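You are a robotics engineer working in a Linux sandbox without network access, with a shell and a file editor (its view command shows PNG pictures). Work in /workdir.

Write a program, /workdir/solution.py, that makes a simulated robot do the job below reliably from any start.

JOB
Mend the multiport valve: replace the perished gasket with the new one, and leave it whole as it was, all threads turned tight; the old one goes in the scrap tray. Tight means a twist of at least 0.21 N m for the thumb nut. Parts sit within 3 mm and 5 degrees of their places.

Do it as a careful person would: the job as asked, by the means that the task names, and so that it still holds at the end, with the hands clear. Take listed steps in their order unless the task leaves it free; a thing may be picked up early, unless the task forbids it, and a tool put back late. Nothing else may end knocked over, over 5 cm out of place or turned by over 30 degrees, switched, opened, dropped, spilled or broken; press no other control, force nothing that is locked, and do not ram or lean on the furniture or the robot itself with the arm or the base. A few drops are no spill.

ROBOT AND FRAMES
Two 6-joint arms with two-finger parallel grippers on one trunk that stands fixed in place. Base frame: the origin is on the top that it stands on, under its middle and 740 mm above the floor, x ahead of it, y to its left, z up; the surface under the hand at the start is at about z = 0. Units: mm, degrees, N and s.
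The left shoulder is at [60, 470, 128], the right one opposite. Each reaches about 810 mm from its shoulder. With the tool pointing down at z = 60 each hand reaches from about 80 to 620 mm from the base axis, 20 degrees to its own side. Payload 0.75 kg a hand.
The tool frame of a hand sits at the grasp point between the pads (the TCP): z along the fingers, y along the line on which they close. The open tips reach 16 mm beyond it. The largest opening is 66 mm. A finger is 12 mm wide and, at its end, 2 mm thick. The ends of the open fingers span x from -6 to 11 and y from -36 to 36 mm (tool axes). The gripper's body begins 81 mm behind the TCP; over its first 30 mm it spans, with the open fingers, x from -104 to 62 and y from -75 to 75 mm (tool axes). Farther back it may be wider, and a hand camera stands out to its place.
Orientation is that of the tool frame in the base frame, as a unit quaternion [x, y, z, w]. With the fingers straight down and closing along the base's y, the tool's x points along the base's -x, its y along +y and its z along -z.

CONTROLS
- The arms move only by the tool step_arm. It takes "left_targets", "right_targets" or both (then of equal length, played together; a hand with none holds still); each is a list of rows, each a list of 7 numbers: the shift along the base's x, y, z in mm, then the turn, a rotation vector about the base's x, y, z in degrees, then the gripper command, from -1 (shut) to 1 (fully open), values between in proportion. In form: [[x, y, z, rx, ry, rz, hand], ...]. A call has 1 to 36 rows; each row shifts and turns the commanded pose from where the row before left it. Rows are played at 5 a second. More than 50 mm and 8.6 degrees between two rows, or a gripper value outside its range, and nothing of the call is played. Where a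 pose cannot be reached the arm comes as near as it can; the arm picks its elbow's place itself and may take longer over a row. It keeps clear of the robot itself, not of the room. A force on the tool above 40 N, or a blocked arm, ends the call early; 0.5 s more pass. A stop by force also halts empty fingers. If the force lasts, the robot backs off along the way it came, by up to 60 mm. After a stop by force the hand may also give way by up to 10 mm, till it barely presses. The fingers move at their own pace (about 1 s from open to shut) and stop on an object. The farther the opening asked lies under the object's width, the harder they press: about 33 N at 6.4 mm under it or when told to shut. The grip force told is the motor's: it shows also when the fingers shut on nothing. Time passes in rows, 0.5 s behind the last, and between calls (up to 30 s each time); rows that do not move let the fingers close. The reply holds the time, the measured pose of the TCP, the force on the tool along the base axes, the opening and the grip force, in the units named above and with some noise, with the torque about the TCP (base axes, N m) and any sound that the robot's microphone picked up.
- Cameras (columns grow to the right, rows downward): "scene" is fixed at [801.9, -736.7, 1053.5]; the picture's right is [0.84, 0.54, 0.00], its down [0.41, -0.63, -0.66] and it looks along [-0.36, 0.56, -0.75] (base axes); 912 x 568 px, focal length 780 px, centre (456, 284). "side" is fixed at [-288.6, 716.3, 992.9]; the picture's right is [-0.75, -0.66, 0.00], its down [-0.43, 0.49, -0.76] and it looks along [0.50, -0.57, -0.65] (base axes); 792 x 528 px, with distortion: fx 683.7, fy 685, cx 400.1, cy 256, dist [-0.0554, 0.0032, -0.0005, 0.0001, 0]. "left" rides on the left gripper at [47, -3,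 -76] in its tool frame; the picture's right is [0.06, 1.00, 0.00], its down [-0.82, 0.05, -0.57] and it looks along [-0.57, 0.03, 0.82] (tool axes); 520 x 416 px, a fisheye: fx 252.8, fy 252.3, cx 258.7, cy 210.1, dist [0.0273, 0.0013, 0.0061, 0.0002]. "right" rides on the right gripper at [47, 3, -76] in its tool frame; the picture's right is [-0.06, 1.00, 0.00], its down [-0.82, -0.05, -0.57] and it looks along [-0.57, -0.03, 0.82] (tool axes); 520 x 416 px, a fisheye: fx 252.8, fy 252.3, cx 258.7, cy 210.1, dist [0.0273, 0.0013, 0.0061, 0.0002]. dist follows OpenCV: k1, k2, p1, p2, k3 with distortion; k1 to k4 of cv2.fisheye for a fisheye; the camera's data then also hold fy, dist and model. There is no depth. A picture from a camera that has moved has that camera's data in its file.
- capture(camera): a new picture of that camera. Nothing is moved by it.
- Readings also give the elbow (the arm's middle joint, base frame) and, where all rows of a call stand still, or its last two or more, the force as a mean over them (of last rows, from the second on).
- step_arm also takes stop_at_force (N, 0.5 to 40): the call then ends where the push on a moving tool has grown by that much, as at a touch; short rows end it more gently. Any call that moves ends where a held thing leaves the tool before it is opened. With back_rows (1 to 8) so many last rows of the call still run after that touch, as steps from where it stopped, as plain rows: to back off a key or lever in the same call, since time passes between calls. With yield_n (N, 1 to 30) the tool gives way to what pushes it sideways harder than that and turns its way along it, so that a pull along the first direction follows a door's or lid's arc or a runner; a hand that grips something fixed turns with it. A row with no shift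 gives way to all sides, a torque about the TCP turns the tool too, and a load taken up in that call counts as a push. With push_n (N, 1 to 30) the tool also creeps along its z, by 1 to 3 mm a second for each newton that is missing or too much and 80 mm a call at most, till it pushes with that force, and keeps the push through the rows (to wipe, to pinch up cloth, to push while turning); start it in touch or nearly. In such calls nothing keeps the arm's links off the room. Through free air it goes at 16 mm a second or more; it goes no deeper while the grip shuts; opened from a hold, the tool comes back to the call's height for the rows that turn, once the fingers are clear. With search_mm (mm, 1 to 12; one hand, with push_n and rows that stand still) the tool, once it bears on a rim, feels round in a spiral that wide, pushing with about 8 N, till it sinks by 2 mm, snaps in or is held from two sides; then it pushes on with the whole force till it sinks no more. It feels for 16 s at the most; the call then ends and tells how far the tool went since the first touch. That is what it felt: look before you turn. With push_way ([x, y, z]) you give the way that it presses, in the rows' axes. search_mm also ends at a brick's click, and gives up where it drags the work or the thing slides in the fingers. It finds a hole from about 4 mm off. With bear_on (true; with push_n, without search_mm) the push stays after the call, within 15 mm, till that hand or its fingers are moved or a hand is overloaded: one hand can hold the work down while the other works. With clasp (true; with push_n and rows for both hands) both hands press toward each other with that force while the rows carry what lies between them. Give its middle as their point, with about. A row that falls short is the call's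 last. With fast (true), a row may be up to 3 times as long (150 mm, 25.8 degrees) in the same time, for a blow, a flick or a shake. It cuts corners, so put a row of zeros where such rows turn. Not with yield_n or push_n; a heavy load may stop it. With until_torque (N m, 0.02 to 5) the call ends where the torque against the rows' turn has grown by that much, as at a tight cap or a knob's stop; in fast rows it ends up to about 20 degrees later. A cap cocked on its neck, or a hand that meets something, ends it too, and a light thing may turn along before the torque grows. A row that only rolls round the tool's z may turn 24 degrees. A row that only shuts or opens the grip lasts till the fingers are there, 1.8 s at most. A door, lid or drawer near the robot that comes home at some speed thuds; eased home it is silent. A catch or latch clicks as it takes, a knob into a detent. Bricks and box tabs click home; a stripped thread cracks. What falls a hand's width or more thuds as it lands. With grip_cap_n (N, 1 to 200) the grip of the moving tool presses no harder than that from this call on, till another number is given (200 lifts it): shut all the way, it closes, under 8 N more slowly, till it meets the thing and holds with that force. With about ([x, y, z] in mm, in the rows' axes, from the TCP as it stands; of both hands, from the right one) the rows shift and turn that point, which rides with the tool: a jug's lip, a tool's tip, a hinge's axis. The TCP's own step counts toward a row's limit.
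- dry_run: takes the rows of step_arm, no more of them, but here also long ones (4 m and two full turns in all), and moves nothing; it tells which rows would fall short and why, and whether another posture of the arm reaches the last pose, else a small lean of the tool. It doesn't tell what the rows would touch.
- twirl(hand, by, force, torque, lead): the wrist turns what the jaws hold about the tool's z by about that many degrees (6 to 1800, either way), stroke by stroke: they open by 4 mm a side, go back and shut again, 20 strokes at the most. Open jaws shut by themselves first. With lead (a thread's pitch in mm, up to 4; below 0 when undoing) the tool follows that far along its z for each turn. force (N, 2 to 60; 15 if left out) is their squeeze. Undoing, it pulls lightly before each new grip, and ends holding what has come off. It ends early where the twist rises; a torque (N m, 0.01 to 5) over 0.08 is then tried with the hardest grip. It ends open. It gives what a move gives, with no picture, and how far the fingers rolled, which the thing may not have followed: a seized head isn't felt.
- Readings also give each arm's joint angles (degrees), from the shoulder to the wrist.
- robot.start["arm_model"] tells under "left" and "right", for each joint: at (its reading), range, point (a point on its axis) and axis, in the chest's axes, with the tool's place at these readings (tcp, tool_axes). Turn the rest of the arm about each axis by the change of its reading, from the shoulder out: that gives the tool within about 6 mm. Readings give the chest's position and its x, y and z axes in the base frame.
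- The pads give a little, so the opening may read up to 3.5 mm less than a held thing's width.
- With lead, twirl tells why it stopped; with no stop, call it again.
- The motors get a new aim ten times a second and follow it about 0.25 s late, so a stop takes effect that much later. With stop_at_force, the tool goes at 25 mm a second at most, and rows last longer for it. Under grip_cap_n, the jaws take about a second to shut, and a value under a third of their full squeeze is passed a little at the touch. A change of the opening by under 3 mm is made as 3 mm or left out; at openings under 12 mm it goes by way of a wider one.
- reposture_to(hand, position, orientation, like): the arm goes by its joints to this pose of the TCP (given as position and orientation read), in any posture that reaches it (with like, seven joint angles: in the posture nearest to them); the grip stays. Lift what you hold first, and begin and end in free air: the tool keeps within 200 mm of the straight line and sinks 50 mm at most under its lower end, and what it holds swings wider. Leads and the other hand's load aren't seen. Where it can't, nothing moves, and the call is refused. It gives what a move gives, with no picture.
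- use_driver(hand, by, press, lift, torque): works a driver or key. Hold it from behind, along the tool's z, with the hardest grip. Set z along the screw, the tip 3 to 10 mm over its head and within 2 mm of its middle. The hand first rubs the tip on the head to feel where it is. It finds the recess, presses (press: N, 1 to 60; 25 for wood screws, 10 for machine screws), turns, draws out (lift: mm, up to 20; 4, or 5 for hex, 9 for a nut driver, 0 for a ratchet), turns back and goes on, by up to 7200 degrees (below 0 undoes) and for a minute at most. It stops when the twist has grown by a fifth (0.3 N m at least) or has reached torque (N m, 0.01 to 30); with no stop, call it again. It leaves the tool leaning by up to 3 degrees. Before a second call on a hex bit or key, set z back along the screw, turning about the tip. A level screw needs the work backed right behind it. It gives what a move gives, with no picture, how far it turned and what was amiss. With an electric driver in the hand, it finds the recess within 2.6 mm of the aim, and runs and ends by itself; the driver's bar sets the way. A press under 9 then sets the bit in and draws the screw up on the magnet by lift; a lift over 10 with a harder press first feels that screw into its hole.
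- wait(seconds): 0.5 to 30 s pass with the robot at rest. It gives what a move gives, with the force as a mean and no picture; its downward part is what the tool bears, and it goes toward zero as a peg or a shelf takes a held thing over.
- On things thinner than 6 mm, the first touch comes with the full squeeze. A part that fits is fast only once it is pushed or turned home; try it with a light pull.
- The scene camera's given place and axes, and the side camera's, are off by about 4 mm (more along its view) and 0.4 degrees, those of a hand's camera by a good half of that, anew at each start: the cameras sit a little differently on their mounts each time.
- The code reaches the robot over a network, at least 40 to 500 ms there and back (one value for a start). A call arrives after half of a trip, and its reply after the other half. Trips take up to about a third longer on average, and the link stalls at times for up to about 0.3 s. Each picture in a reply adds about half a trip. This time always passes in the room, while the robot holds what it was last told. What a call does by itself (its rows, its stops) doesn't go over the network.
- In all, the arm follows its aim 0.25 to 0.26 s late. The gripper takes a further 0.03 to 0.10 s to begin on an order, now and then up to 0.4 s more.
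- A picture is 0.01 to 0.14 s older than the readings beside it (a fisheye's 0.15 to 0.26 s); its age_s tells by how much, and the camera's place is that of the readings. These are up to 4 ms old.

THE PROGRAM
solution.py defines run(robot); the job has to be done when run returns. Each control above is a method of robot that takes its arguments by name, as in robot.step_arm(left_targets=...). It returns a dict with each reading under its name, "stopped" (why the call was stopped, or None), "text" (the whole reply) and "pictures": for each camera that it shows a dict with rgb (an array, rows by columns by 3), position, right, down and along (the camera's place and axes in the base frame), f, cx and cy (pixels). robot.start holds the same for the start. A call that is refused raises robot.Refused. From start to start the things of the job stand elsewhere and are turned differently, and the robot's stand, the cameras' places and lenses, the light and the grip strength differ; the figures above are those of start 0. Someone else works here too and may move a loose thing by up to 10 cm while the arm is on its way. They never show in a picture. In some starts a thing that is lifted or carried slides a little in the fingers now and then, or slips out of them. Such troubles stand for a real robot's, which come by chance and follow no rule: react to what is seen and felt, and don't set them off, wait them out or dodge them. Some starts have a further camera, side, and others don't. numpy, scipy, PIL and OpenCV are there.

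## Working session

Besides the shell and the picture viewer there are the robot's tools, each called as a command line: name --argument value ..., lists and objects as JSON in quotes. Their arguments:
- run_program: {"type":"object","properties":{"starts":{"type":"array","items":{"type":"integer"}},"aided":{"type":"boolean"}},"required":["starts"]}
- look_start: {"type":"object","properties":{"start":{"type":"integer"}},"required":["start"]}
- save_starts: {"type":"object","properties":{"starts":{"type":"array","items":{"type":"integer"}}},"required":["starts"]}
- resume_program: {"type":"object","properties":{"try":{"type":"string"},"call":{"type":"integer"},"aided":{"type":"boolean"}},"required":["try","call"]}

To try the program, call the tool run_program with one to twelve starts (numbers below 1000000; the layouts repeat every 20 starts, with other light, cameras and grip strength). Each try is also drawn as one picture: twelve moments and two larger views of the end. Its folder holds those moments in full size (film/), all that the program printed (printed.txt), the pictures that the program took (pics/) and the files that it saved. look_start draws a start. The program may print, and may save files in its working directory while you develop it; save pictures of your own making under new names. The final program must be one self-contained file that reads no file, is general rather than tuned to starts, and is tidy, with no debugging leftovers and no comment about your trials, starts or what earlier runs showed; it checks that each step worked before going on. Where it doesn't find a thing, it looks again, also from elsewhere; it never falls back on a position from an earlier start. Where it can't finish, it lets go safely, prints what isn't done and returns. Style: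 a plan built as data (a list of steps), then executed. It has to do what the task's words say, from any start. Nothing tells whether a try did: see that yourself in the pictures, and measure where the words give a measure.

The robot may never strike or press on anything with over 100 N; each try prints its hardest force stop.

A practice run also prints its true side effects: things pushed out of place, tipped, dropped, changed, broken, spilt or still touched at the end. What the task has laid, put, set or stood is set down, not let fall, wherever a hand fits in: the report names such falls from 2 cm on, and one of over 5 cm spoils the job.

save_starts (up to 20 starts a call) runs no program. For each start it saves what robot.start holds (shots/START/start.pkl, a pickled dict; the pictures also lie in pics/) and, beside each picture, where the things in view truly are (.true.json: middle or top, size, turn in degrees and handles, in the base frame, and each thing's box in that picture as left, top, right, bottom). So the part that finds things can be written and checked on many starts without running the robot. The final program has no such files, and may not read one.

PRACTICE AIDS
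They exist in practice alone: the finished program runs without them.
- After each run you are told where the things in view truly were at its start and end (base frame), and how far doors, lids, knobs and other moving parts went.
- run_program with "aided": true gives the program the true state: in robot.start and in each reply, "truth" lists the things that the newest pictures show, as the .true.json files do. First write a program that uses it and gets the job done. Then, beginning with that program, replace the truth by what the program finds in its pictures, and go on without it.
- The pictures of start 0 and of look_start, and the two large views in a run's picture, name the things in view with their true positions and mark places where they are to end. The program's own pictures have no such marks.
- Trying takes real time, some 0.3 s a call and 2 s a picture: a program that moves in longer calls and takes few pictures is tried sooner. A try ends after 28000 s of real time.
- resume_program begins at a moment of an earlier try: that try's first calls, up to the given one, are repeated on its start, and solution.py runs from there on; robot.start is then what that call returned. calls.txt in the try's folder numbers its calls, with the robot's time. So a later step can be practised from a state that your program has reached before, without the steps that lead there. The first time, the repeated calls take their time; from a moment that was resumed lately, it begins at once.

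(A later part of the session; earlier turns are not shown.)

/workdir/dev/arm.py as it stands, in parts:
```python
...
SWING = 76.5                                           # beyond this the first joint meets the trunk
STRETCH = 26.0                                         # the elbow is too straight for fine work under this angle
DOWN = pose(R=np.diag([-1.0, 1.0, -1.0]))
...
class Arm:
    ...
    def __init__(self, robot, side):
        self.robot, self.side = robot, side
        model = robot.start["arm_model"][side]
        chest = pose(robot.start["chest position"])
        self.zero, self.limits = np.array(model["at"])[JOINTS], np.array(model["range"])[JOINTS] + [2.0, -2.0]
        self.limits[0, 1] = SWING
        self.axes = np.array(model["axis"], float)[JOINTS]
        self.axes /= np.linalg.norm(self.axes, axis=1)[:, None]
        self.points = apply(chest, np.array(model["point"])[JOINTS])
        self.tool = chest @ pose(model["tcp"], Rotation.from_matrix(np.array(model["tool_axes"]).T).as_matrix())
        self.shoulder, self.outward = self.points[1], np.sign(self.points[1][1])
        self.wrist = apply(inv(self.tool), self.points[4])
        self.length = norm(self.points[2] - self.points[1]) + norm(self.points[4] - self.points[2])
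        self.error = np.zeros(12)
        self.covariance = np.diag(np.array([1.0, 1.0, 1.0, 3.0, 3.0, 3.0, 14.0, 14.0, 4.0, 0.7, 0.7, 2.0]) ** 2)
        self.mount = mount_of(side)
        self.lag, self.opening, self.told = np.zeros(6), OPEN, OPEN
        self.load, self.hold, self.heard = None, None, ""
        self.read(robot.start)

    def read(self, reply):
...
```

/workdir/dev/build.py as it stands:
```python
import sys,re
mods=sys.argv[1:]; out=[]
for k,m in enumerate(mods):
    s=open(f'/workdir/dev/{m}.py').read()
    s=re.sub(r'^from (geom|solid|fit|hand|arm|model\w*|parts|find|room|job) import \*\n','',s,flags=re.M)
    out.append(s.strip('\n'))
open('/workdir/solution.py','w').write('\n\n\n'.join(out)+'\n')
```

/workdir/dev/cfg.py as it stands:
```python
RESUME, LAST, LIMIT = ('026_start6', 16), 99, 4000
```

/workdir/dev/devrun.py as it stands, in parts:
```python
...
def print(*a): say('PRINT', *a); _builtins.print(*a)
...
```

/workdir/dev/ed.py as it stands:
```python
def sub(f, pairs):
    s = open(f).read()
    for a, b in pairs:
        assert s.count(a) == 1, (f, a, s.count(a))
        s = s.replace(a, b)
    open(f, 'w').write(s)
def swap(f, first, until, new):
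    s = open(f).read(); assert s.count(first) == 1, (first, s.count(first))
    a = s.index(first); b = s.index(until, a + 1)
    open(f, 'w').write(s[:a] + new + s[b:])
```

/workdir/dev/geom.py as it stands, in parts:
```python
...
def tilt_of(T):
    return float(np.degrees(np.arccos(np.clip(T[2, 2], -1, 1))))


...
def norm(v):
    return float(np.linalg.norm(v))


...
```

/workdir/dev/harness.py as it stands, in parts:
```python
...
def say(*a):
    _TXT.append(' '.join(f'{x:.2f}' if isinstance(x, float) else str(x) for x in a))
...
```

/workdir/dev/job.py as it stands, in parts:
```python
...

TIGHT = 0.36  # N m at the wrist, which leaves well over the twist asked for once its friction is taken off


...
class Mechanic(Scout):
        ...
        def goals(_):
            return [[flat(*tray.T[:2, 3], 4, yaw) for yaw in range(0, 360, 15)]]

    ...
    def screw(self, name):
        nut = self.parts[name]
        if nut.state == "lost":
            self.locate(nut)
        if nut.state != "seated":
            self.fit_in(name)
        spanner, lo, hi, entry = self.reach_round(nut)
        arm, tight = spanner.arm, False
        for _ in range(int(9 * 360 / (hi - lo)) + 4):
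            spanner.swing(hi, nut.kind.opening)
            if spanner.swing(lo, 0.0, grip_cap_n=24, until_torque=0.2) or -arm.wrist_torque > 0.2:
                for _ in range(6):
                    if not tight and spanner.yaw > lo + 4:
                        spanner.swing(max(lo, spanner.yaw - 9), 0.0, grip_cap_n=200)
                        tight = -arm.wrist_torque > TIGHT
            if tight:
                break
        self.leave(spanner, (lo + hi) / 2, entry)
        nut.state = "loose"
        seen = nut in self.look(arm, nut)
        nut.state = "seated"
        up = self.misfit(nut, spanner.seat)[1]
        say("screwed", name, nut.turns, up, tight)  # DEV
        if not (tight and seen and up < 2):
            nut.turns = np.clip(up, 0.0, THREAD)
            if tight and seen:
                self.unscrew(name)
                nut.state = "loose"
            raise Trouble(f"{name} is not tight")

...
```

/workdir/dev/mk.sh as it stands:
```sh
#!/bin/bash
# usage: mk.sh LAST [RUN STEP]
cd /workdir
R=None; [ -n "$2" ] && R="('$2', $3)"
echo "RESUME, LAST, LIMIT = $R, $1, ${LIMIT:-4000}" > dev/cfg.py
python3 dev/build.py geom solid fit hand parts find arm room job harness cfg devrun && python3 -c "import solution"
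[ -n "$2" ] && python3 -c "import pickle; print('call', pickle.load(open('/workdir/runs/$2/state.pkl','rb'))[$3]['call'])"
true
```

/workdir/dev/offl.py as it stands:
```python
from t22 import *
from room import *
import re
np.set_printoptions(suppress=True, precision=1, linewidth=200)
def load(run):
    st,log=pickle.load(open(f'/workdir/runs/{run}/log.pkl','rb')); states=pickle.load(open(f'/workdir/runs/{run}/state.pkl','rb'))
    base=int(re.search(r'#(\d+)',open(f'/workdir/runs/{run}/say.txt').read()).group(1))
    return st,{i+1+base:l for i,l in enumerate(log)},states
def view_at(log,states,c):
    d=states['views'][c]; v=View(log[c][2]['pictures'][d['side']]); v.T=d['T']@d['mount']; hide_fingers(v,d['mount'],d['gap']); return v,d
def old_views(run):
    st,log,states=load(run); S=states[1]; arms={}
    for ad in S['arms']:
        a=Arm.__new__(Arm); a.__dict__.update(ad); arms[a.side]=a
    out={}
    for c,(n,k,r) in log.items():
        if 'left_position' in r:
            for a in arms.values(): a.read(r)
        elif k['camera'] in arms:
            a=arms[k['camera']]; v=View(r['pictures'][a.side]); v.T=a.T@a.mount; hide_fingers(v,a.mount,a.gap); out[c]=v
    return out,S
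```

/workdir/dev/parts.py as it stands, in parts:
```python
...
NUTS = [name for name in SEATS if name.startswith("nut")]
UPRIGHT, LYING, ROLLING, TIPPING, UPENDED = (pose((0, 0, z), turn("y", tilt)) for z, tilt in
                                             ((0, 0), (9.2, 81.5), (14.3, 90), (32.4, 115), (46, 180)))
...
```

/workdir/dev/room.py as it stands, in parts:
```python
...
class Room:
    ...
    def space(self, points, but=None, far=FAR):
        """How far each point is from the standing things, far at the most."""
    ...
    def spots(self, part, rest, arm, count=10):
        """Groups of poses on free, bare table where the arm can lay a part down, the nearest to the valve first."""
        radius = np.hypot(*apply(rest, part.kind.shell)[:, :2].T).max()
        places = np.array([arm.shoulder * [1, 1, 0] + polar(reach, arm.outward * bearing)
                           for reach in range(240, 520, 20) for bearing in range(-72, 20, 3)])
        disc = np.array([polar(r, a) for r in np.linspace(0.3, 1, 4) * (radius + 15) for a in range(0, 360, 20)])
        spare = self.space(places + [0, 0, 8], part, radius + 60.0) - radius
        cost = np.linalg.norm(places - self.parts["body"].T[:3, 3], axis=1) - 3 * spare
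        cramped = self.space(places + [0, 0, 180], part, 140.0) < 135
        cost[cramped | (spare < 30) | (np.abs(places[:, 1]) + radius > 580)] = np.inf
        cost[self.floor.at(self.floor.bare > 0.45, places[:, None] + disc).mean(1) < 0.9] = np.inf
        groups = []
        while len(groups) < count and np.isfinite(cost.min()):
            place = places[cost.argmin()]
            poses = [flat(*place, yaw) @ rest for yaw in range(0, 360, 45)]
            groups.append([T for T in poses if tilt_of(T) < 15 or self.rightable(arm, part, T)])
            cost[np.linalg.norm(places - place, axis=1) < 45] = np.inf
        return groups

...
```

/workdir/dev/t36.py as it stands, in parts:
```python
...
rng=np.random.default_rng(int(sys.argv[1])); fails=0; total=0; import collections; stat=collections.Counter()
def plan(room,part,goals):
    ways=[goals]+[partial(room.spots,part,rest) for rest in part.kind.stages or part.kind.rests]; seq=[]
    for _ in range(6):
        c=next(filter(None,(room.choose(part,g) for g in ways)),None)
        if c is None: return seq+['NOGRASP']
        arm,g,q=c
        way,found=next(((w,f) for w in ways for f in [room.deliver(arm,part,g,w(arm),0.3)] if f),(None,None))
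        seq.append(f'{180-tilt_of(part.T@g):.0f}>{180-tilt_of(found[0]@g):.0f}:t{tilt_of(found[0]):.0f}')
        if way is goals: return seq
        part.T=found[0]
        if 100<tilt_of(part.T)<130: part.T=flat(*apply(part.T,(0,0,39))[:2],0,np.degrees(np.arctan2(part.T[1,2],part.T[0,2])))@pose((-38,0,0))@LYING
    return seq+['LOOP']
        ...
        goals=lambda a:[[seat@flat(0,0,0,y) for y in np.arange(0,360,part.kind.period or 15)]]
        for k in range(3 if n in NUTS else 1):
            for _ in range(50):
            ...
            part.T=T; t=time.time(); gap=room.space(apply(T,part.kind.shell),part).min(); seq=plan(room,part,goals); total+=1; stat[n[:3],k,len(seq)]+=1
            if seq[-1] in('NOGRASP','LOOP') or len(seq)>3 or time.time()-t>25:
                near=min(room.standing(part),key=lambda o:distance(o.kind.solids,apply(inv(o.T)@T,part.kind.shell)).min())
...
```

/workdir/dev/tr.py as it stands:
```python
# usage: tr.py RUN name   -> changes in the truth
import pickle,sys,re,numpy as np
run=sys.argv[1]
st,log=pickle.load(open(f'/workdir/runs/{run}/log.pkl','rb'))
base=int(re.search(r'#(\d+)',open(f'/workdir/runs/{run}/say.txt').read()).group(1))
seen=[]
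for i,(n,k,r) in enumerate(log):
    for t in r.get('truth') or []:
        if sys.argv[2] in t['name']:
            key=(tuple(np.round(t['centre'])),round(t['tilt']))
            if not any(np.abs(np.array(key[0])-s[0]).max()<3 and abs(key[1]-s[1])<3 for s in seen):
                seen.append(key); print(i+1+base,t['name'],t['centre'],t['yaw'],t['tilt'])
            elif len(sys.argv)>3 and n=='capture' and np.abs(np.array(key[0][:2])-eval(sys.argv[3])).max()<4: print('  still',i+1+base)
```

```bash
cd /workdir/dev; grep -l "went since" ../runs/026*/say.txt | tr '\n' ' '; python3 - <<'EOF'
from offl import *
import glob
for f in sorted(glob.glob('../runs/026*/say.txt')):
    txt=open(f).read().split('\n')
    for i,l in enumerate(txt):
        if 'went since' in l:
            c=int(re.search(r'#(\d+)',l).group(1)); run=f.split('/')[2]; st,log,states=load(run)
            print(run,[x for x in txt[:i] if x.startswith('====')][-1][:32])
            for cc in range(c-8,c+4):
                n,k,r=log[cc]
                if n=='capture': continue
                side='left' if 'left_targets' in k else 'right'; p=np.array(r[side+'_position'])
                t=min((t for t in r['truth'] if t['name'] in('thumb nut','selector lever')),key=lambda t:norm(np.array(t['centre'])-p))
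                s=[x for x in txt if x.startswith(f'#{cc} ')]
                print('  ',cc,p,t['centre'],t['tilt'],r[side+'_force'],'SEARCH' if 'search_mm' in k else '',s[0][12:45] if s else '')
EOF
```

```text
../runs/026_start15/say.txt ../runs/026_start3/say.txt ../runs/026_start4/say.txt ../runs/026_start7/say.txt 026_start15 ==== step 18 fit_in ('nut 3',) #
   576 [ 161.3 -128.9  139.2] [155.0, -126.0, 117.0] 1 [-2.7, -6.3, -3.2]  
   577 [ 161.5 -129.3  142.6] [155.0, -126.0, 121.0] 1 [2.9, 9.5, 0.2]  
   578 [ 161.4 -129.3  138.8] [155.0, -126.0, 117.0] 1 [0.3, 0.7, 3.6]  
   579 [ 159.3 -130.6  141.1] [153.0, -127.0, 119.0] 1 [1.7, 9.5, -0.1]  
   580 [ 161.5 -128.6  137.8] [155.0, -125.0, 116.0] 1 [-2.1, -6.1, -0.7]     sink 6.4 [0.7 0.9 6.1] F [-2.1
   581 [ 161.7 -128.5  137.7] [155.0, -125.0, 116.0] 1 [0.2, 0.1, 9.0]     sink 4.2 [0.8 1.  5.9] F [0.2,
   582 [ 161.7 -128.4  137.7] [155.0, -125.0, 116.0] 1 [-0.2, 1.1, 15.0]     sink 2.1 [0.9 1.2 5.8] F [-0.2
   583 [ 161.8 -128.4  137.7] [155.0, -125.0, 116.0] 1 [-0.1, -0.5, -0.5]  
   584 [ 161.  -129.3  131.8] [154.0, -126.0, 110.0] 0 [1.9, 1.1, -0.9] SEARCH 
   585 [ 160.8 -129.   132.7] [155.0, -126.0, 111.0] 0 [-2.0, -8.3, -2.6]     sink -1.7 [0.3 0.4 0.7] F [-2.
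   586 [ 161.  -129.1  131.8] [155.0, -126.0, 110.0] 0 [0.1, 1.9, 10.9]     sink -3.4 [ 0.3  0.3 -0.2] F [
   587 [ 160.9 -129.   131.8] [155.0, -126.0, 110.0] 0 [-0.6, -2.1, 12.1]     sink -5.0 [0.2 0.5 0. ] F [-0.
026_start3 ==== step 16 fit_in ('nut 2',) #
   493 [203.8  77.9 144.2] [205.0, 77.0, 118.0] 1 [1.6, -0.8, 3.1]  
   495 [203.8  77.3 144.5] [205.0, 76.0, 118.0] 1 [2.7, -7.7, -0.4]  
   496 [203.3  77.  143. ] [204.0, 76.0, 117.0] 1 [0.2, 1.5, 0.3]     sink 6.4 [-0.1 -0.1  6.9] F [0
   497 [203.4  76.  142.1] [204.0, 75.0, 116.0] 1 [0.6, -0.5, 11.0]     sink 4.2 [-0.1 -1.   6.1] F [0
   498 [203.6  75.8 142.1] [205.0, 74.0, 116.0] 1 [-0.4, -0.3, 13.3]     sink 2.1 [ 0.1 -1.4  6. ] F [-
   499 [203.6  75.7 142.2] [205.0, 74.0, 116.0] 1 [0.9, -2.4, -0.5]  
   500 [203.7  77.1 136.3] [205.0, 76.0, 110.0] 0 [0.2, 0.5, 1.0] SEARCH 
   501 [203.9  76.3 139.1] [205.0, 75.0, 113.0] 0 [-3.3, 9.2, -2.8]     sink -1.6 [ 0.3 -1.   3. ] F [
   502 [203.8  76.2 136.1] [205.0, 76.0, 110.0] 1 [0.5, -0.5, 6.7]     sink -3.3 [ 0.2 -1.2 -0. ] F [
   503 [204.   76.2 136.1] [205.0, 76.0, 110.0] 1 [-2.9, 4.8, 5.5]     sink -5.0 [ 0.2 -1.2 -0.1] F [
026_start4 ==== step 18 fit_in ('nut 3',) #
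   562 [151.9 -77.7 142.3] [154.0, -75.0, 118.0] 1 [-0.1, -2.1, -3.2]  
   563 [151.9 -78.8 142.6] [154.0, -76.0, 118.0] 1 [-1.9, -1.0, -3.9]  
   564 [153.5 -78.  144.6] [156.0, -75.0, 121.0] 1 [1.4, 0.5, -4.2]  
   565 [153.  -79.8 142.2] [155.0, -77.0, 118.0] 1 [3.4, 9.2, 0.7]  
   566 [152.8 -77.1 141.6] [155.0, -74.0, 118.0] 1 [-0.4, -1.7, 2.7]     sink 6.4 [0.3 2.2 7.2] F [-0.4
   567 [152.3 -77.  140.1] [155.0, -74.0, 116.0] 1 [0.6, 6.0, 13.1]     sink 4.2 [-0.3  2.   5.6] F [0
   568 [152.3 -77.  140.1] [155.0, -74.0, 116.0] 1 [-0.5, -0.5, 14.7]     sink 2.1 [-0.3  1.9  5.8] F [-
   569 [152.3 -76.9 140.2] [155.0, -74.0, 116.0] 1 [0.3, 0.8, 4.1]  
   570 [152.3 -79.4 134.2] [154.0, -76.0, 110.0] 0 [0.1, 0.3, -0.9] SEARCH 
   571 [152.6 -78.2 136.8] [155.0, -75.0, 113.0] 1 [-1.8, -8.9, -1.6]     sink -1.7 [-0.2  0.9  2.2] F [
   572 [152.7 -78.1 134.4] [155.0, -76.0, 110.0] 1 [-1.0, -4.7, 1.6]     sink -3.4 [ 0.1  1.1 -0.1] F [
   573 [152.7 -78.  134.3] [155.0, -75.0, 110.0] 1 [-2.2, -1.4, 9.4]     sink -5.0 [ 0.1  1.1 -0.2] F [
026_start4 ==== step 21 fit_in ('lever',) #
   633 [191.8  -4.2 168.4] [165.0, 0.0, 158.0] 1 [3.9, 14.1, 1.8]  
   635 [191.1  -4.  166.3] [164.0, 0.0, 156.0] 1 [4.2, 14.2, 2.7]  
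   636 [190.7  -5.2 163.5] [164.0, -1.0, 154.0] 0 [4.8, 14.2, 2.7]     sink 14.4 [-0.2 -1.  13.9] F [
   637 [191.7  -2.  163.3] [165.0, 2.0, 153.0] 1 [0.4, -0.3, 1.7]     sink 12.2 [ 0.6  2.6 13.7] F [
   638 [191.2  -2.4 162.9] [164.0, 2.0, 153.0] 1 [1.5, 3.1, 8.5]     sink 10.1 [ 0.3  2.  13.3] F [
   639 [190.8  -2.6 163.3] [164.0, 2.0, 153.0] 1 [-1.4, -5.9, -2.9]  
   640 [191.2  -4.5 150.3] [165.0, 0.0, 141.0] 2 [2.6, 7.9, 6.5] SEARCH 
   641 [191.5  -3.4 154.6] [165.0, 1.0, 145.0] 1 [-3.2, -9.6, -3.0]     sink -1.2 [0.8 1.1 5. ] F [-3.
   642 [191.1  -3.7 150.7] [164.0, 0.0, 141.0] 1 [1.0, 2.1, 2.3]     sink -3.1 [0.4 0.7 1.2] F [1.0
   643 [191.1  -3.6 150.7] [164.0, 0.0, 141.0] 0 [-4.1, -11.4, -3.9]     sink -5.0 [0.3 0.6 1.1] F [-4.
026_start7 ==== step 18 fit_in ('nut 3',) #
   569 [252.1 -67.3 140.3] [255.0, -77.0, 119.0] 1 [-3.2, -5.0, -1.8]  
   570 [250.4 -66.1 140.6] [254.0, -76.0, 119.0] 1 [-3.3, -8.6, -2.2]  
   571 [251.1 -65.3 140.5] [254.0, -74.0, 119.0] 1 [-3.2, -7.9, -2.0]  
   572 [251.1 -67.8 139.9] [254.0, -77.0, 118.0] 0 [3.8, 8.9, -0.5]  
   573 [251.9 -66.3 139.2] [255.0, -75.0, 117.0] 1 [3.3, 6.3, 1.6]     sink 6.4 [0.6 0.6 7. ] F [3.3,
   574 [252.2 -65.8 137.6] [255.0, -75.0, 116.0] 1 [-0.1, -0.6, 7.8]     sink 4.2 [0.9 1.1 5.6] F [-0.1
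   575 [252.9 -64.9 137.5] [256.0, -74.0, 116.0] 0 [0.5, 1.6, 12.0]     sink 2.1 [1.7 1.9 5.4] F [0.5,
   576 [253.  -64.8 137.6] [256.0, -74.0, 116.0] 0 [-1.0, -1.9, -0.8]  
   577 [251.3 -66.8 131.7] [254.0, -76.0, 110.0] 0 [1.7, 3.0, 4.5] SEARCH 
   578 [251.7 -66.2 132.5] [255.0, -76.0, 111.0] 0 [-3.8, -7.3, -3.0]     sink -2.0 [0.7 0.8 0.4] F [-3.
   579 [251.8 -66.2 133.6] [255.0, -76.0, 112.0] 0 [-3.0, -6.0, -1.2]     sink -3.5 [0.8 0.9 1.4] F [-3.
   580 [251.8 -66.2 133.7] [255.0, -76.0, 112.0] 0 [1.8, 1.8, -1.7]  
```

```bash
cd /workdir; dev/mk.sh 16 026_start6 16
```

```text
call 475
```

resume_program --try "026_start6" --call 475 --aided true

```text
start 6: the program ran to its end; ended at 1436 s after 105 calls; force stops 0; side effects: none; picture: runs/029_start6/film.png
truly, at the start (base frame, mm): new gasket middle [330.0, 341.0, 16.0], turned -100.0 degrees; valve cover middle [258.0, 50.0, 100.0], turned -90.0 degrees; thumb nut middle [324.0, 50.0, 104.0], turned -90.0 degrees; thumb nut middle [205.0, 126.0, 104.0], turned -90.0 degrees; thumb nut middle [205.0, -26.0, 104.0], turned -90.0 degrees; selector lever middle [214.0, 50.0, 139.0], turned -90.0 degrees; valve scrap top [200.0, -208.0, 4.0], turned -123.0 degrees; packing card middle [330.0, 341.0, 6.0], turned -110.0 degrees; scrap tray middle [200.0, -208.0, 16.0], turned -123.0 degrees; leaflet middle [572.0, -4.0, 133.0], turned -91.0 degrees
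truly, at the end (base frame, mm): valve rotor middle [240.0, 50.0, 110.0], turned -90.0 degrees; valve cover middle [258.0, 49.0, 100.0], turned -90.0 degrees; thumb nut middle [324.0, 50.0, 104.0], turned 6.0 degrees; thumb nut middle [205.0, 126.0, 110.0], turned -48.0 degrees; thumb nut middle [353.0, -102.0, 23.0], turned 14.0 degrees; selector lever middle [161.0, 279.0, 9.0], turned -137.0 degrees; perished gasket middle [201.0, -209.0, 8.0], turned -60.0 degrees; valve scrap top [201.0, -207.0, 4.0], turned -123.0 degrees; packing card middle [330.0, 341.0, 6.0], turned -110.0 degrees; scrap tray middle [201.0, -207.0, 16.0], turned -123.0 degrees; leaflet middle [572.0, -4.0, 133.0], turned -91.0 degrees
fit_in nut 2: the left hand cannot reach [353. 216.  98.]
reached the end #580 t=1436 real 120
```

```bash
cd /workdir; cut -c1-190 runs/029_start6/say.txt | grep -v "look" | sed -n '1,200p' | grep -v "^wide" | tail -48
```

```text
       nut 2 moved [ 0.4 -0.6 -1.5  0.2 -0.2  0. ] at [487.7 260.9  47.7] y180 t179.7 true [476, 256, 23] y-53 t180 err [11.9  4.9  1.7]
#488 t=1262 took nut 2 left T [490.5 259.5  20.7] head -1 lean 0 q [26. 31. 86.  3. 65. 25.] gap 27.60
       nut 2 moved [ 1.4  0.1  0.1  0.1 -2.   0. ] at [485.1 259.4  86.3] y-180 t178.1 true [474, 255, 62] y-53 t180 err [11.9  4.4  1.3]
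       nut 2 moved [ 0.2  0.1  0.2  0.1 -0.  -0.2] at [341.  216.4  86.9] y135 t179.7 true [329, 210, 62] y-98 t178 err [12.1  6.4  1.9]
#495 t=1277    sink 2.9 [ 0.4 -1.4  2.6] F [-6.8, 4.1, 3.6]
#496 t=1279    sink 0.8 [ 0.5 -1.5  2.5] F [-1.0, 0.1, 10.7]
#497 t=1280    sink -1.4 [ 0.7 -1.7  2.5] F [-4.1, 3.8, 15.5]
       nut 2 moved [ 0.2  0.   0.4  0.1 -0.4 -0. ] at [344.3 214.1  48.4] y135 t179.4 true [332, 208, 23] y-98 t180 err [12.4  5.9  2.4]
#503 t=1289 spot nut 2 [344.9 213.7  46.2] y180 t180 30 0.94 0.45 true [332, 208, 23] y-98 t180 err [13.   5.6  0.2]
       nut 2 moved [ 0.5 -0.6 -4.1 -0.  -0.7 -0.2] at [344.4 213.1  50.3] y-180 t179.4 true [332, 208, 23] y-98 t180 err [12.8  5.   4.4]
#509 t=1310 took nut 2 left T [349.5 211.7  21.7] head -15 lean 14 q [39. 24. 99.  9. 72. 21.] gap 27.30
       nut 2 moved [ 0.9  0.2  1.   0.3 -0.8  0.2] at [344.9 212.1  89.1] y-180 t178.2 true [334, 206, 63] y-98 t180 err [11.5  6.   3.1]
       nut 2 moved [-0.1  0.1  0.9  0.1 -1.4 -0.3] at [416.2 210.7  75. ] y-134 t113.5 true [420, 222, 66] y-63 t116 err [11.2  3.5 -0.2]
#516 t=1323    sink 2.9 [ 0.2 -0.2  2.6] F [-3.6, 4.8, 1.8]
#517 t=1324    sink 0.8 [-0.2 -0.2  1. ] F [-0.5, 1.7, 5.1]
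#518 t=1326    sink -1.4 [ 0.5 -0.7  0.9] F [-5.0, 5.3, 4.6]
#519 t=1327    sink -3.5 [ 2.3 -1.8  0.6] F [-1.2, -0.6, 9.0]
       nut 2 moved [  7.9  -5.  -15.4  -5.8  -0.9  -2.5] at [409.7 193.8  32.5] y-128 t114.0 true [412, 208, 14] y-132 t90 err [11.   2.   9.2]
#525 t=1337 spot nut 2 [410.7 196.6   9.2] y50 t82 30 0.63 0.76 true [412, 208, 14] y-132 t90 err [13.5  5.9 -1.5]
       nut 2 moved [-5.5 -0.2 -0.6  1.7  6.2 -0.1] at [410.  195.3  14.5] y48 t87.5 true [412, 208, 14] y-132 t90 err [13.4  4.4  1.4]
#530 t=1349 took nut 2 left T [441.  229.9  20.7] head 48 lean 36 q [18. 35. 86. 36. 79. 53.] gap 27.60
       nut 2 moved [ 0.  -0.5 -0.3 -0.6  2.4  0.4] at [410.6 194.5  53.1] y137 t90.0 true [413, 207, 53] y-131 t90 err [12.9  4.8 -0. ]
       nut 2 moved [-1.8 -1.6  0.8 -1.   0.1  1.7] at [337.2 214.   40.1] y-45 t1.2 true [324, 206, 63] y56 t1 err [13.6  8.   0.1]
#537 t=1363    sink 2.9 [ 1.5 -1.3  5.8] F [-4.0, 1.8, 2.7]
#538 t=1364    sink 0.8 [0.4 0.8 2.1] F [0.2, -0.8, 3.2]
#539 t=1366    sink -1.4 [-0.2 -0.6  0.6] F [-5.3, 2.6, 5.9]
#540 t=1367    sink -3.5 [ 0.7 -1.9  0.5] F [-2.9, 2.6, 8.9]
       nut 2 moved [ 2.1  2.3 -1.3 -0.4  0.2 -1.1] at [346.4 213.6  -0.8] y-45 t0.5 true [334, 209, 23] y55 t0 err [12.6  4.9 -0.8]
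  #70 t=1375.3 step_arm ["left hand out of reach, approached as far as the arm can: row 6 (row 6: the arm can't take that pose from this posture; short by 11.0 mm and 4.0 degrees)"] 
       nut 2 moved [-0.2 -0.3 -1.4 -0.3  0.4 -0.9] at [346.1 213.5  -2.2] y-46 t0.9 true [334, 209, 23] y55 t0 err [12.4  4.8 -2.2]
PRINT fit_in nut 2: the left hand cannot reach [353. 216.  98.]
       nut 2 moved [ 0.2  3.   3.4  0.   0.1 -0.3] at [348.4 215.4   1.1] y-47 t1.1 true [334, 209, 23] y55 t0 err [14.7  6.7  1.1]
#558 t=1397 took nut 2 left T [351.8 213.3  47.7] head -47 lean 1 q [ 42.  14. 108.   3.  60.  -5.] gap 27.60
       nut 2 moved [-0.  -0.1 -0.5  0.3  1.   0. ] at [347.2 212.4  43.2] y-48 t1.1 true [332, 206, 66] y55 t1 err [15.7  6.3  0.2]
       nut 2 moved [ 0.8 -1.  -0.2  0.4 -0.7  1. ] at [218.5 131.8 126.7] y-59 t0.9 true [204, 123, 147] y43 t1 err [14.2  9.1  2.7]
       nut 2 moved [ 0.4 -0.7 -0.9  0.2  0.1  1. ] at [217.  132.1  94.4] y-59 t0.4 true [203, 124, 116] y42 t0 err [13.9  7.9  1.4]
#568 t=1413    sink 6.4 [-0.7  0.   7.5] F [-2.3, 3.4, 7.7]
#569 t=1414    sink 4.2 [-0.5 -0.7  7.4] F [0.5, -0.6, 14.3]
#570 t=1416    sink 2.1 [ 0.1 -1.9  7.2] F [-0.1, -0.1, 16.9]
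  #97 t=1425.6 step_arm ['the left tool went since the first touch: [1.1, 3.8, -6.0]', 'stopped in row 3 (left hand): it sank and bears again, or is held from two sides; the commanded pose i
#573 t=1427    sink -0.8 [1.5 0.6 2.4] F [-2.5, 7.1, -2.3]
#574 t=1429    sink -2.9 [1.5 0.4 1.4] F [0.8, 1.9, 12.4]
#575 t=1430    sink -5.0 [1.6 0.4 1.2] F [-0.1, 3.1, 11.0]
       nut 2 moved [-1.1 -0.3 -0.4  0.   1.1  0.5] at [217.9 133.2  87.7] y-59 t0.6 true [205, 126, 110] y42 t0 err [13.   7.   0.7]
held misfit nut 2 1.49 0.72 0.54 0.00
       nut 2 moved [-0.4 -0.2  0.1 -0.3  0.1 -0.3] at [217.7 133.3  88. ] y-59 t0.6 true [205, 126, 110] y42 t0 err [12.9  7.1  1. ]
misfit nut 2 1.40 0.96 0.71 0.00 False
PRINT reached the end #580 t=1436 real 120
```

```bash
cd /workdir/dev; python3 - <<'EOF'
from offl import *
st,log,states=load('029_start6')
for c in range(533,560):
    n,k,r=log[c]
    if n!='capture': print(c,len(k['left_targets']),np.array(k['left_targets']).sum(0)[:6],r['left_position'],r['left_joint angles'],r['left_force'])
print(st['arm_model']['left']['range'] if 'arm_model' in st else pickle.load(open('/workdir/shots/6/start.pkl','rb'))['arm_model']['left']['range'])
print(np.array(log[545][1]['left_targets']))
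EOF
grep "look" ../runs/029_start6/say.txt | tail -12 | cut -c1-150
```

```text
534 21 [-102.9   -0.1    1.    23.1  -91.2  -75.7] [331.2, 224.3, 81.9] [41.1, -8.6, 0.0, 148.1, -10.0, -11.5, 8.5] [-0.5, 0.3, 2.9]
536 6 [  6.5   4.2 -35.6   0.6  -1.3  -0.5] [337.9, 229.4, 46.8] [39.5, -0.1, 0.0, 150.0, -6.8, -22.5, 2.8] [-0.6, -1.0, 3.5]
537 3 [ 2.7 -6.6  2.4 -0.7 -0.5 -0.7] [338.6, 226.2, 47.3] [39.7, 0.2, 0.0, 149.7, -7.0, -22.8, 2.8] [-4.0, 1.8, 2.7]
538 4 [-3.5  5.4 -7.3  0.6  0.7  0.3] [337.9, 228.8, 43.9] [39.3, 0.8, 0.0, 150.1, -7.7, -23.6, 3.5] [0.2, -0.8, 3.2]
539 3 [ 1.6 -3.   0.4 -0.2 -0.5 -0.3] [337.5, 227.5, 42.4] [39.3, 1.3, 0.0, 150.1, -8.3, -24.2, 3.8] [-5.3, 2.6, 5.9]
540 3 [-2.4  2.1 -4.7  0.3  0.4  0. ] [338.5, 226.6, 42.2] [39.3, 1.7, 0.0, 150.1, -8.2, -25.0, 3.7] [-2.9, 2.6, 8.9]
541 1 [ 4.2 -3.1 10.7 -1.3 -1.1 -0.1] [338.7, 226.3, 42.2] [39.3, 1.7, 0.0, 150.0, -8.2, -24.9, 3.8] [-1.0, 1.0, -6.3]
542 2 [0. 0. 0. 0. 0. 0.] [338.9, 226.1, 42.3] [39.3, 1.7, 0.0, 149.9, -8.2, -24.8, 3.8] [-0.9, -0.1, -5.5]
543 9 [ 0.1 -3.4 44.2 -1.  -0.6 -0.3] [339.5, 224.3, 84.4] [39.6, -7.5, 0.0, 148.1, -12.7, -15.1, 8.7] [1.7, -0.4, -6.8]
545 17 [-10.8 -10.7 -11.1  33.2  46.5   3.7] [349.6, 224.1, 122.2] [40.1, -13.3, 0.0, 142.1, -40.0, -0.7, 37.0] [-3.5, 3.1, -0.1]
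547 1 [ 0.  -0.   5.  -0.5 -0.5  0. ] [350.3, 224.0, 122.6] [40.0, -13.3, 0.0, 142.0, -42.4, -0.8, 39.4] [1.7, 0.8, -0.7]
548 1 [0. 0. 0. 0. 0. 0.] [350.3, 224.0, 122.7] [40.0, -13.3, 0.0, 142.0, -42.8, -0.8, 39.7] [3.4, 0.7, -2.5]
549 10 [ 0.9 -8.3 52.9 -3.2 -2.5 -1.1] [353.1, 216.9, 172.1] [39.7, -18.6, 0.0, 137.8, -157.3, -5.7, 154.5] [0.8, -1.8, -4.7]
550 20 [ -21.6   -9.1 -100.3   17.7   57.8   16.1] [330.4, 207.9, 80.0] [42.4, 10.9, 0.0, 105.3, 3.6, 66.2, -4.6] [-5.8, 4.1, -0.4]
552 6 [  3.6   9.  -37.4   0.6  -0.3  -0. ] [334.8, 215.2, 47.9] [41.4, 13.5, 0.0, 108.3, 3.2, 60.6, -6.4] [1.5, 0.5, 3.9]
553 3 [-0.8 -3.6 -1.9 -0.6 -0.3  0.7] [335.5, 212.3, 45.0] [41.4, 13.7, 0.0, 108.7, 3.7, 59.2, -5.8] [1.8, -1.2, 3.7]
554 4 [ 4.9 -3.3 14.8 -1.  -1.7 -0.4] [336.4, 211.1, 47.6] [41.7, 13.5, 0.0, 108.5, 3.1, 59.2, -5.1] [0.6, -0.4, -5.2]
555 4 [ -6.1   7.2 -14.6   1.6   2.4  -0.3] [332.6, 215.2, 44.6] [41.5, 13.5, 0.0, 109.2, 3.5, 59.5, -6.3] [-1.1, 0.9, 2.1]
556 4 [ 4.9 -5.5  4.9 -0.5 -1.   0.2] [335.9, 212.9, 47.8] [41.6, 13.6, 0.0, 108.3, 3.0, 59.9, -5.3] [-4.5, 5.0, 0.7]
557 1 [-0.4  0.7  3.4 -0.3 -0.4  0. ] [335.7, 212.8, 47.9] [41.6, 13.6, 0.0, 108.3, 3.0, 59.9, -5.3] [2.7, -1.1, 0.8]
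558 2 [0. 0. 0. 0. 0. 0.] [335.9, 212.7, 47.9] [41.6, 13.6, 0.0, 108.3, 3.0, 59.8, -5.3] [2.8, -2.6, 0.6]
559 4 [ 1.3 -2.7 13.1 -0.7 -0.7 -0.1] [336.6, 212.0, 54.4] [41.7, 13.2, 0.0, 107.4, 2.9, 61.2, -5.1] [2.6, -0.9, -5.0]
[[-175.0, 175.0], [-104.0, 70.0], [0.0, 0.0], [2.0, 178.0], [-175.0, 175.0], [-105.0, 126.0], [-175.0, 175.0]]
[[  0.1  -0.5   2.3  -0.2  -0.3  -0.1   0.3]
 [ -1.1  -1.6  10.4  -0.3   0.2  -0.4   0.3]
 [ -0.3   0.4  16.5  -0.1  -0.1   0.1   0.3]
 [  0.7   1.7  10.3   0.1  -0.3   0.5   0.3]
 [  9.3   2.   -7.3   3.6   2.1   1.9   0.3]
 [  9.3   2.   -7.3   3.6   2.1   1.9   0.3]
 [ 11.5   3.   -4.8   5.9   4.4   2.9   0.3]
 [  4.2   1.   -4.    5.5   5.6   1.8   0.3]
 [ -2.5  -1.6  -2.2   4.8   6.5   0.6   0.3]
 [ -8.   -4.1   0.3   3.9   7.2  -0.6   0.3]
 [-11.8  -6.    3.3   3.    7.5  -1.6   0.3]
 [-14.   -7.2   6.5   2.2   7.6  -2.4   0.3]
 [ -7.7  -3.9   4.6   0.8   3.9  -1.6   0.3]
 [ -0.2   3.7 -33.6   0.4   0.3   0.6   0.3]
 [ -0.1   0.3  -6.1   0.   -0.    0.1   0.3]
 [  0.    0.    0.    0.    0.    0.    0.3]
 [  0.    0.    0.    0.    0.    0.    0.3]]
#525 t=1337 look left arm [-0.1 -0.2 -0.1  0.  -0.  -0. ] cover:145/0.79 rotor:21/0.98 nut 1:39/0.92 body:121/0.75
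#527 t=1344 look left arm [0. 0. 0. 0. 0. 0.] lever:8/0.73 nut 2:112/0.94
#533 t=1353 look left arm [0. 0. 0. 0. 0. 0.] lever:21/0.79 nut 2:104/0.82 body:18/0.90
#535 t=1359 look left arm [ 0.4 -1.1 -1.7  1.6  0.1  0.6] cover:25/1.00 nut 2:89/0.64 body:94/0.49
#544 t=1372 look left arm [-0.3  2.2  1.2 -0.2 -0.  -0.1] cover:22/1.00 nut 2:111/0.83 body:141/0.71
#546 t=1375 look left arm [-2.   2.   0.1 -0.3 -0.1 -0.2] cover:65/0.57 nut 1:14/0.49 nut 2:31/0.99 body:100/0.66
#551 t=1386 look left arm [-0.  -2.   0.1  0.3  0.  -0.1] cover:3/1.00 nut 2:60/0.93 body:98/0.67
#561 t=1401 look left arm [-0.1 -0.3  0.1  0.1 -0.  -0.1] cover:14/0.95 nut 2:54/0.86 body:92/0.55
#563 t=1405 look left arm [-0.7 -1.4  1.2  0.2 -0.1 -0. ] cover:93/0.86 rotor:31/0.91 nut 2:44/0.72 nut 3:29/1.00 body:125/0.54
#565 t=1408 look left arm [-0.4 -0.6  0.7  0.1 -0.  -0.1] cover:73/0.80 rotor:31/0.79 nut 2:46/0.75 nut 3:15/0.98 body:121/0.67
#576 t=1430 look left arm [-0.2 -0.2  0.4  0.  -0.  -0.1] cover:76/0.74 rotor:32/0.79 nut 2:52/0.79 nut 3:12/0.95 body:129/0.75
#580 t=1436 look left arm [-0.1 -0.1  0.2 -0.  -0.  -0. ] cover:115/0.91 rotor:37/0.96 nut 1:16/0.94 nut 2:63/0.92 nut 3:26/0.91 body:126/0.66
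```

```bash
cd /workdir/dev; python3 - <<'EOF'
from ed import *
sub('arm.py',[
('self.limits[0, 1] = SWING','self.limits[0, 1], self.limits[4, 0] = SWING, CROOK'),
('''STRETCH = 26.0 ''','''CROOK = 8.0                                            # the wrist stays bent this far to one side
STRETCH = 26.0 '''),
])
sub('t36.py',[
('''ways=[goals]+[partial''','''ways=[lambda a:goals(a) if tilt_of(part.T)<60 else []]+[partial'''),
('if way is goals:','if way is ways[0]:'),
('@LYING','@(LYING if rng.random()<0.5 else ROLLING)'),
('range(3 if n in NUTS else 1)','range(1,4) if n in NUTS else []'),
("len(seq)>3 or time.time()-t>25","len(seq)>4"),
])
EOF
(timeout 570 python3 t36.py 0 0 1 2 3 4 > /tmp/a.txt 2>&1 &  timeout 570 python3 t36.py 1 7 8 11 13 15 > /tmp/b.txt 2>&1; wait); cat /tmp/a.txt /tmp/b.txt
```

```text
0 nut 2 rest 1 [262. 148.] gap 6 to body ['NOGRASP'] 5s
3 nut 3 rest 1 [ 246. -148.] gap 9 to body ['NOGRASP'] 10s
2 45 [(('nut', 1, 1), 2), (('nut', 1, 2), 8), (('nut', 1, 3), 5), (('nut', 2, 2), 5), (('nut', 2, 3), 10), (('nut', 3, 3), 6), (('nut', 3, 4), 9)]
7 nut 3 rest 3 [  82. -201.] gap 60 to tray ['15>15:t180', '0>0:t180', '0>0:t180', '0>0:t180', '0>0:t180', '0>0:t180', 'LOOP'] 71s
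8 nut 1 rest 2 [272. 239.] gap 9 to nut 2 ['NOGRASP'] 6s
8 nut 1 rest 3 [267.  77.] gap 16 to body ['8>8:t180', '0>0:t180', '0>0:t180', '0>0:t180', '0>0:t180', '0>0:t180', 'LOOP'] 134s
11 nut 1 rest 2 [ 227. -242.] gap 12 to lever ['NOGRASP'] 8s
15 nut 1 rest 3 [ 302. -199.] gap 4 to tray ['NOGRASP'] 15s
5 45 [(('nut', 1, 2), 8), (('nut', 1, 3), 7), (('nut', 2, 1), 2), (('nut', 2, 2), 6), (('nut', 2, 3), 7), (('nut', 3, 1), 1), (('nut', 3, 3), 7), (('nut', 3, 4), 5), (('nut', 3, 7), 2)]
```

```bash
cd /workdir/dev; python3 - <<'EOF'
from ed import *
sub('room.py',[
('spare = self.space(places + [0, 0, 8], part, radius + 60.0) - radius','spare = self.space(places + [0, 0, 8], part, radius + (60.0 if tilt_of(rest) < 15 else 130.0)) - radius'),
])
sub('t36.py',[('range(1,4) if n in NUTS else []','(1,3) if n in NUTS else []')])
EOF
(timeout 570 python3 t36.py 2 5 6 9 10 12 14 16 > /tmp/a.txt 2>&1 &  timeout 570 python3 t36.py 1 7 8 11 13 15 17 18 > /tmp/b.txt 2>&1; wait); cat /tmp/a.txt /tmp/b.txt
```

```text
5 nut 3 rest 1 [230. -59.] gap 14 to tray ['NOGRASP'] 5s
10 nut 2 rest 1 [394.  69.] gap 15 to body ['NOGRASP'] 6s
10 nut 3 rest 1 [ 475. -118.] gap 9 to leaflet ['NOGRASP'] 5s
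12 nut 1 rest 1 [384. 147.] gap 6 to nut 2 ['NOGRASP'] 6s
14 nut 2 rest 1 [250.  63.] gap 6 to body ['NOGRASP'] 8s
5 42 [(('nut', 1, 1), 5), (('nut', 1, 2), 11), (('nut', 1, 3), 5), (('nut', 3, 3), 12), (('nut', 3, 4), 9)]
7 nut 3 rest 1 [151. -66.] gap 19 to body ['NOGRASP'] 5s
11 nut 3 rest 1 [ 214. -233.] gap 14 to lever ['NOGRASP'] 5s
2 42 [(('nut', 1, 1), 2), (('nut', 1, 2), 7), (('nut', 1, 3), 12), (('nut', 3, 3), 15), (('nut', 3, 4), 6)]
```

```bash
cd /workdir/dev; python3 - <<'EOF'
from ed import *
sub('job.py',[
('''TIGHT = 0.36  # N m at the wrist, which leaves well over the twist asked for once its friction is taken off
''','''TIGHT = 0.38  # N m at the wrist, which leaves well over the twist asked for once its friction is taken off
FIRM = 0.31   # N m that will do if the pads slip before that
'''),
('''        arm, tight = spanner.arm, False
''','''        arm, tight, firm = spanner.arm, False, 0
'''),
('''                        tight = -arm.wrist_torque > TIGHT
''','''                        firm += -arm.wrist_torque > FIRM
                        tight = -arm.wrist_torque > TIGHT or firm > 4
'''),
])
EOF
cd ..; dev/mk.sh 99
```

```text
(no output)
```

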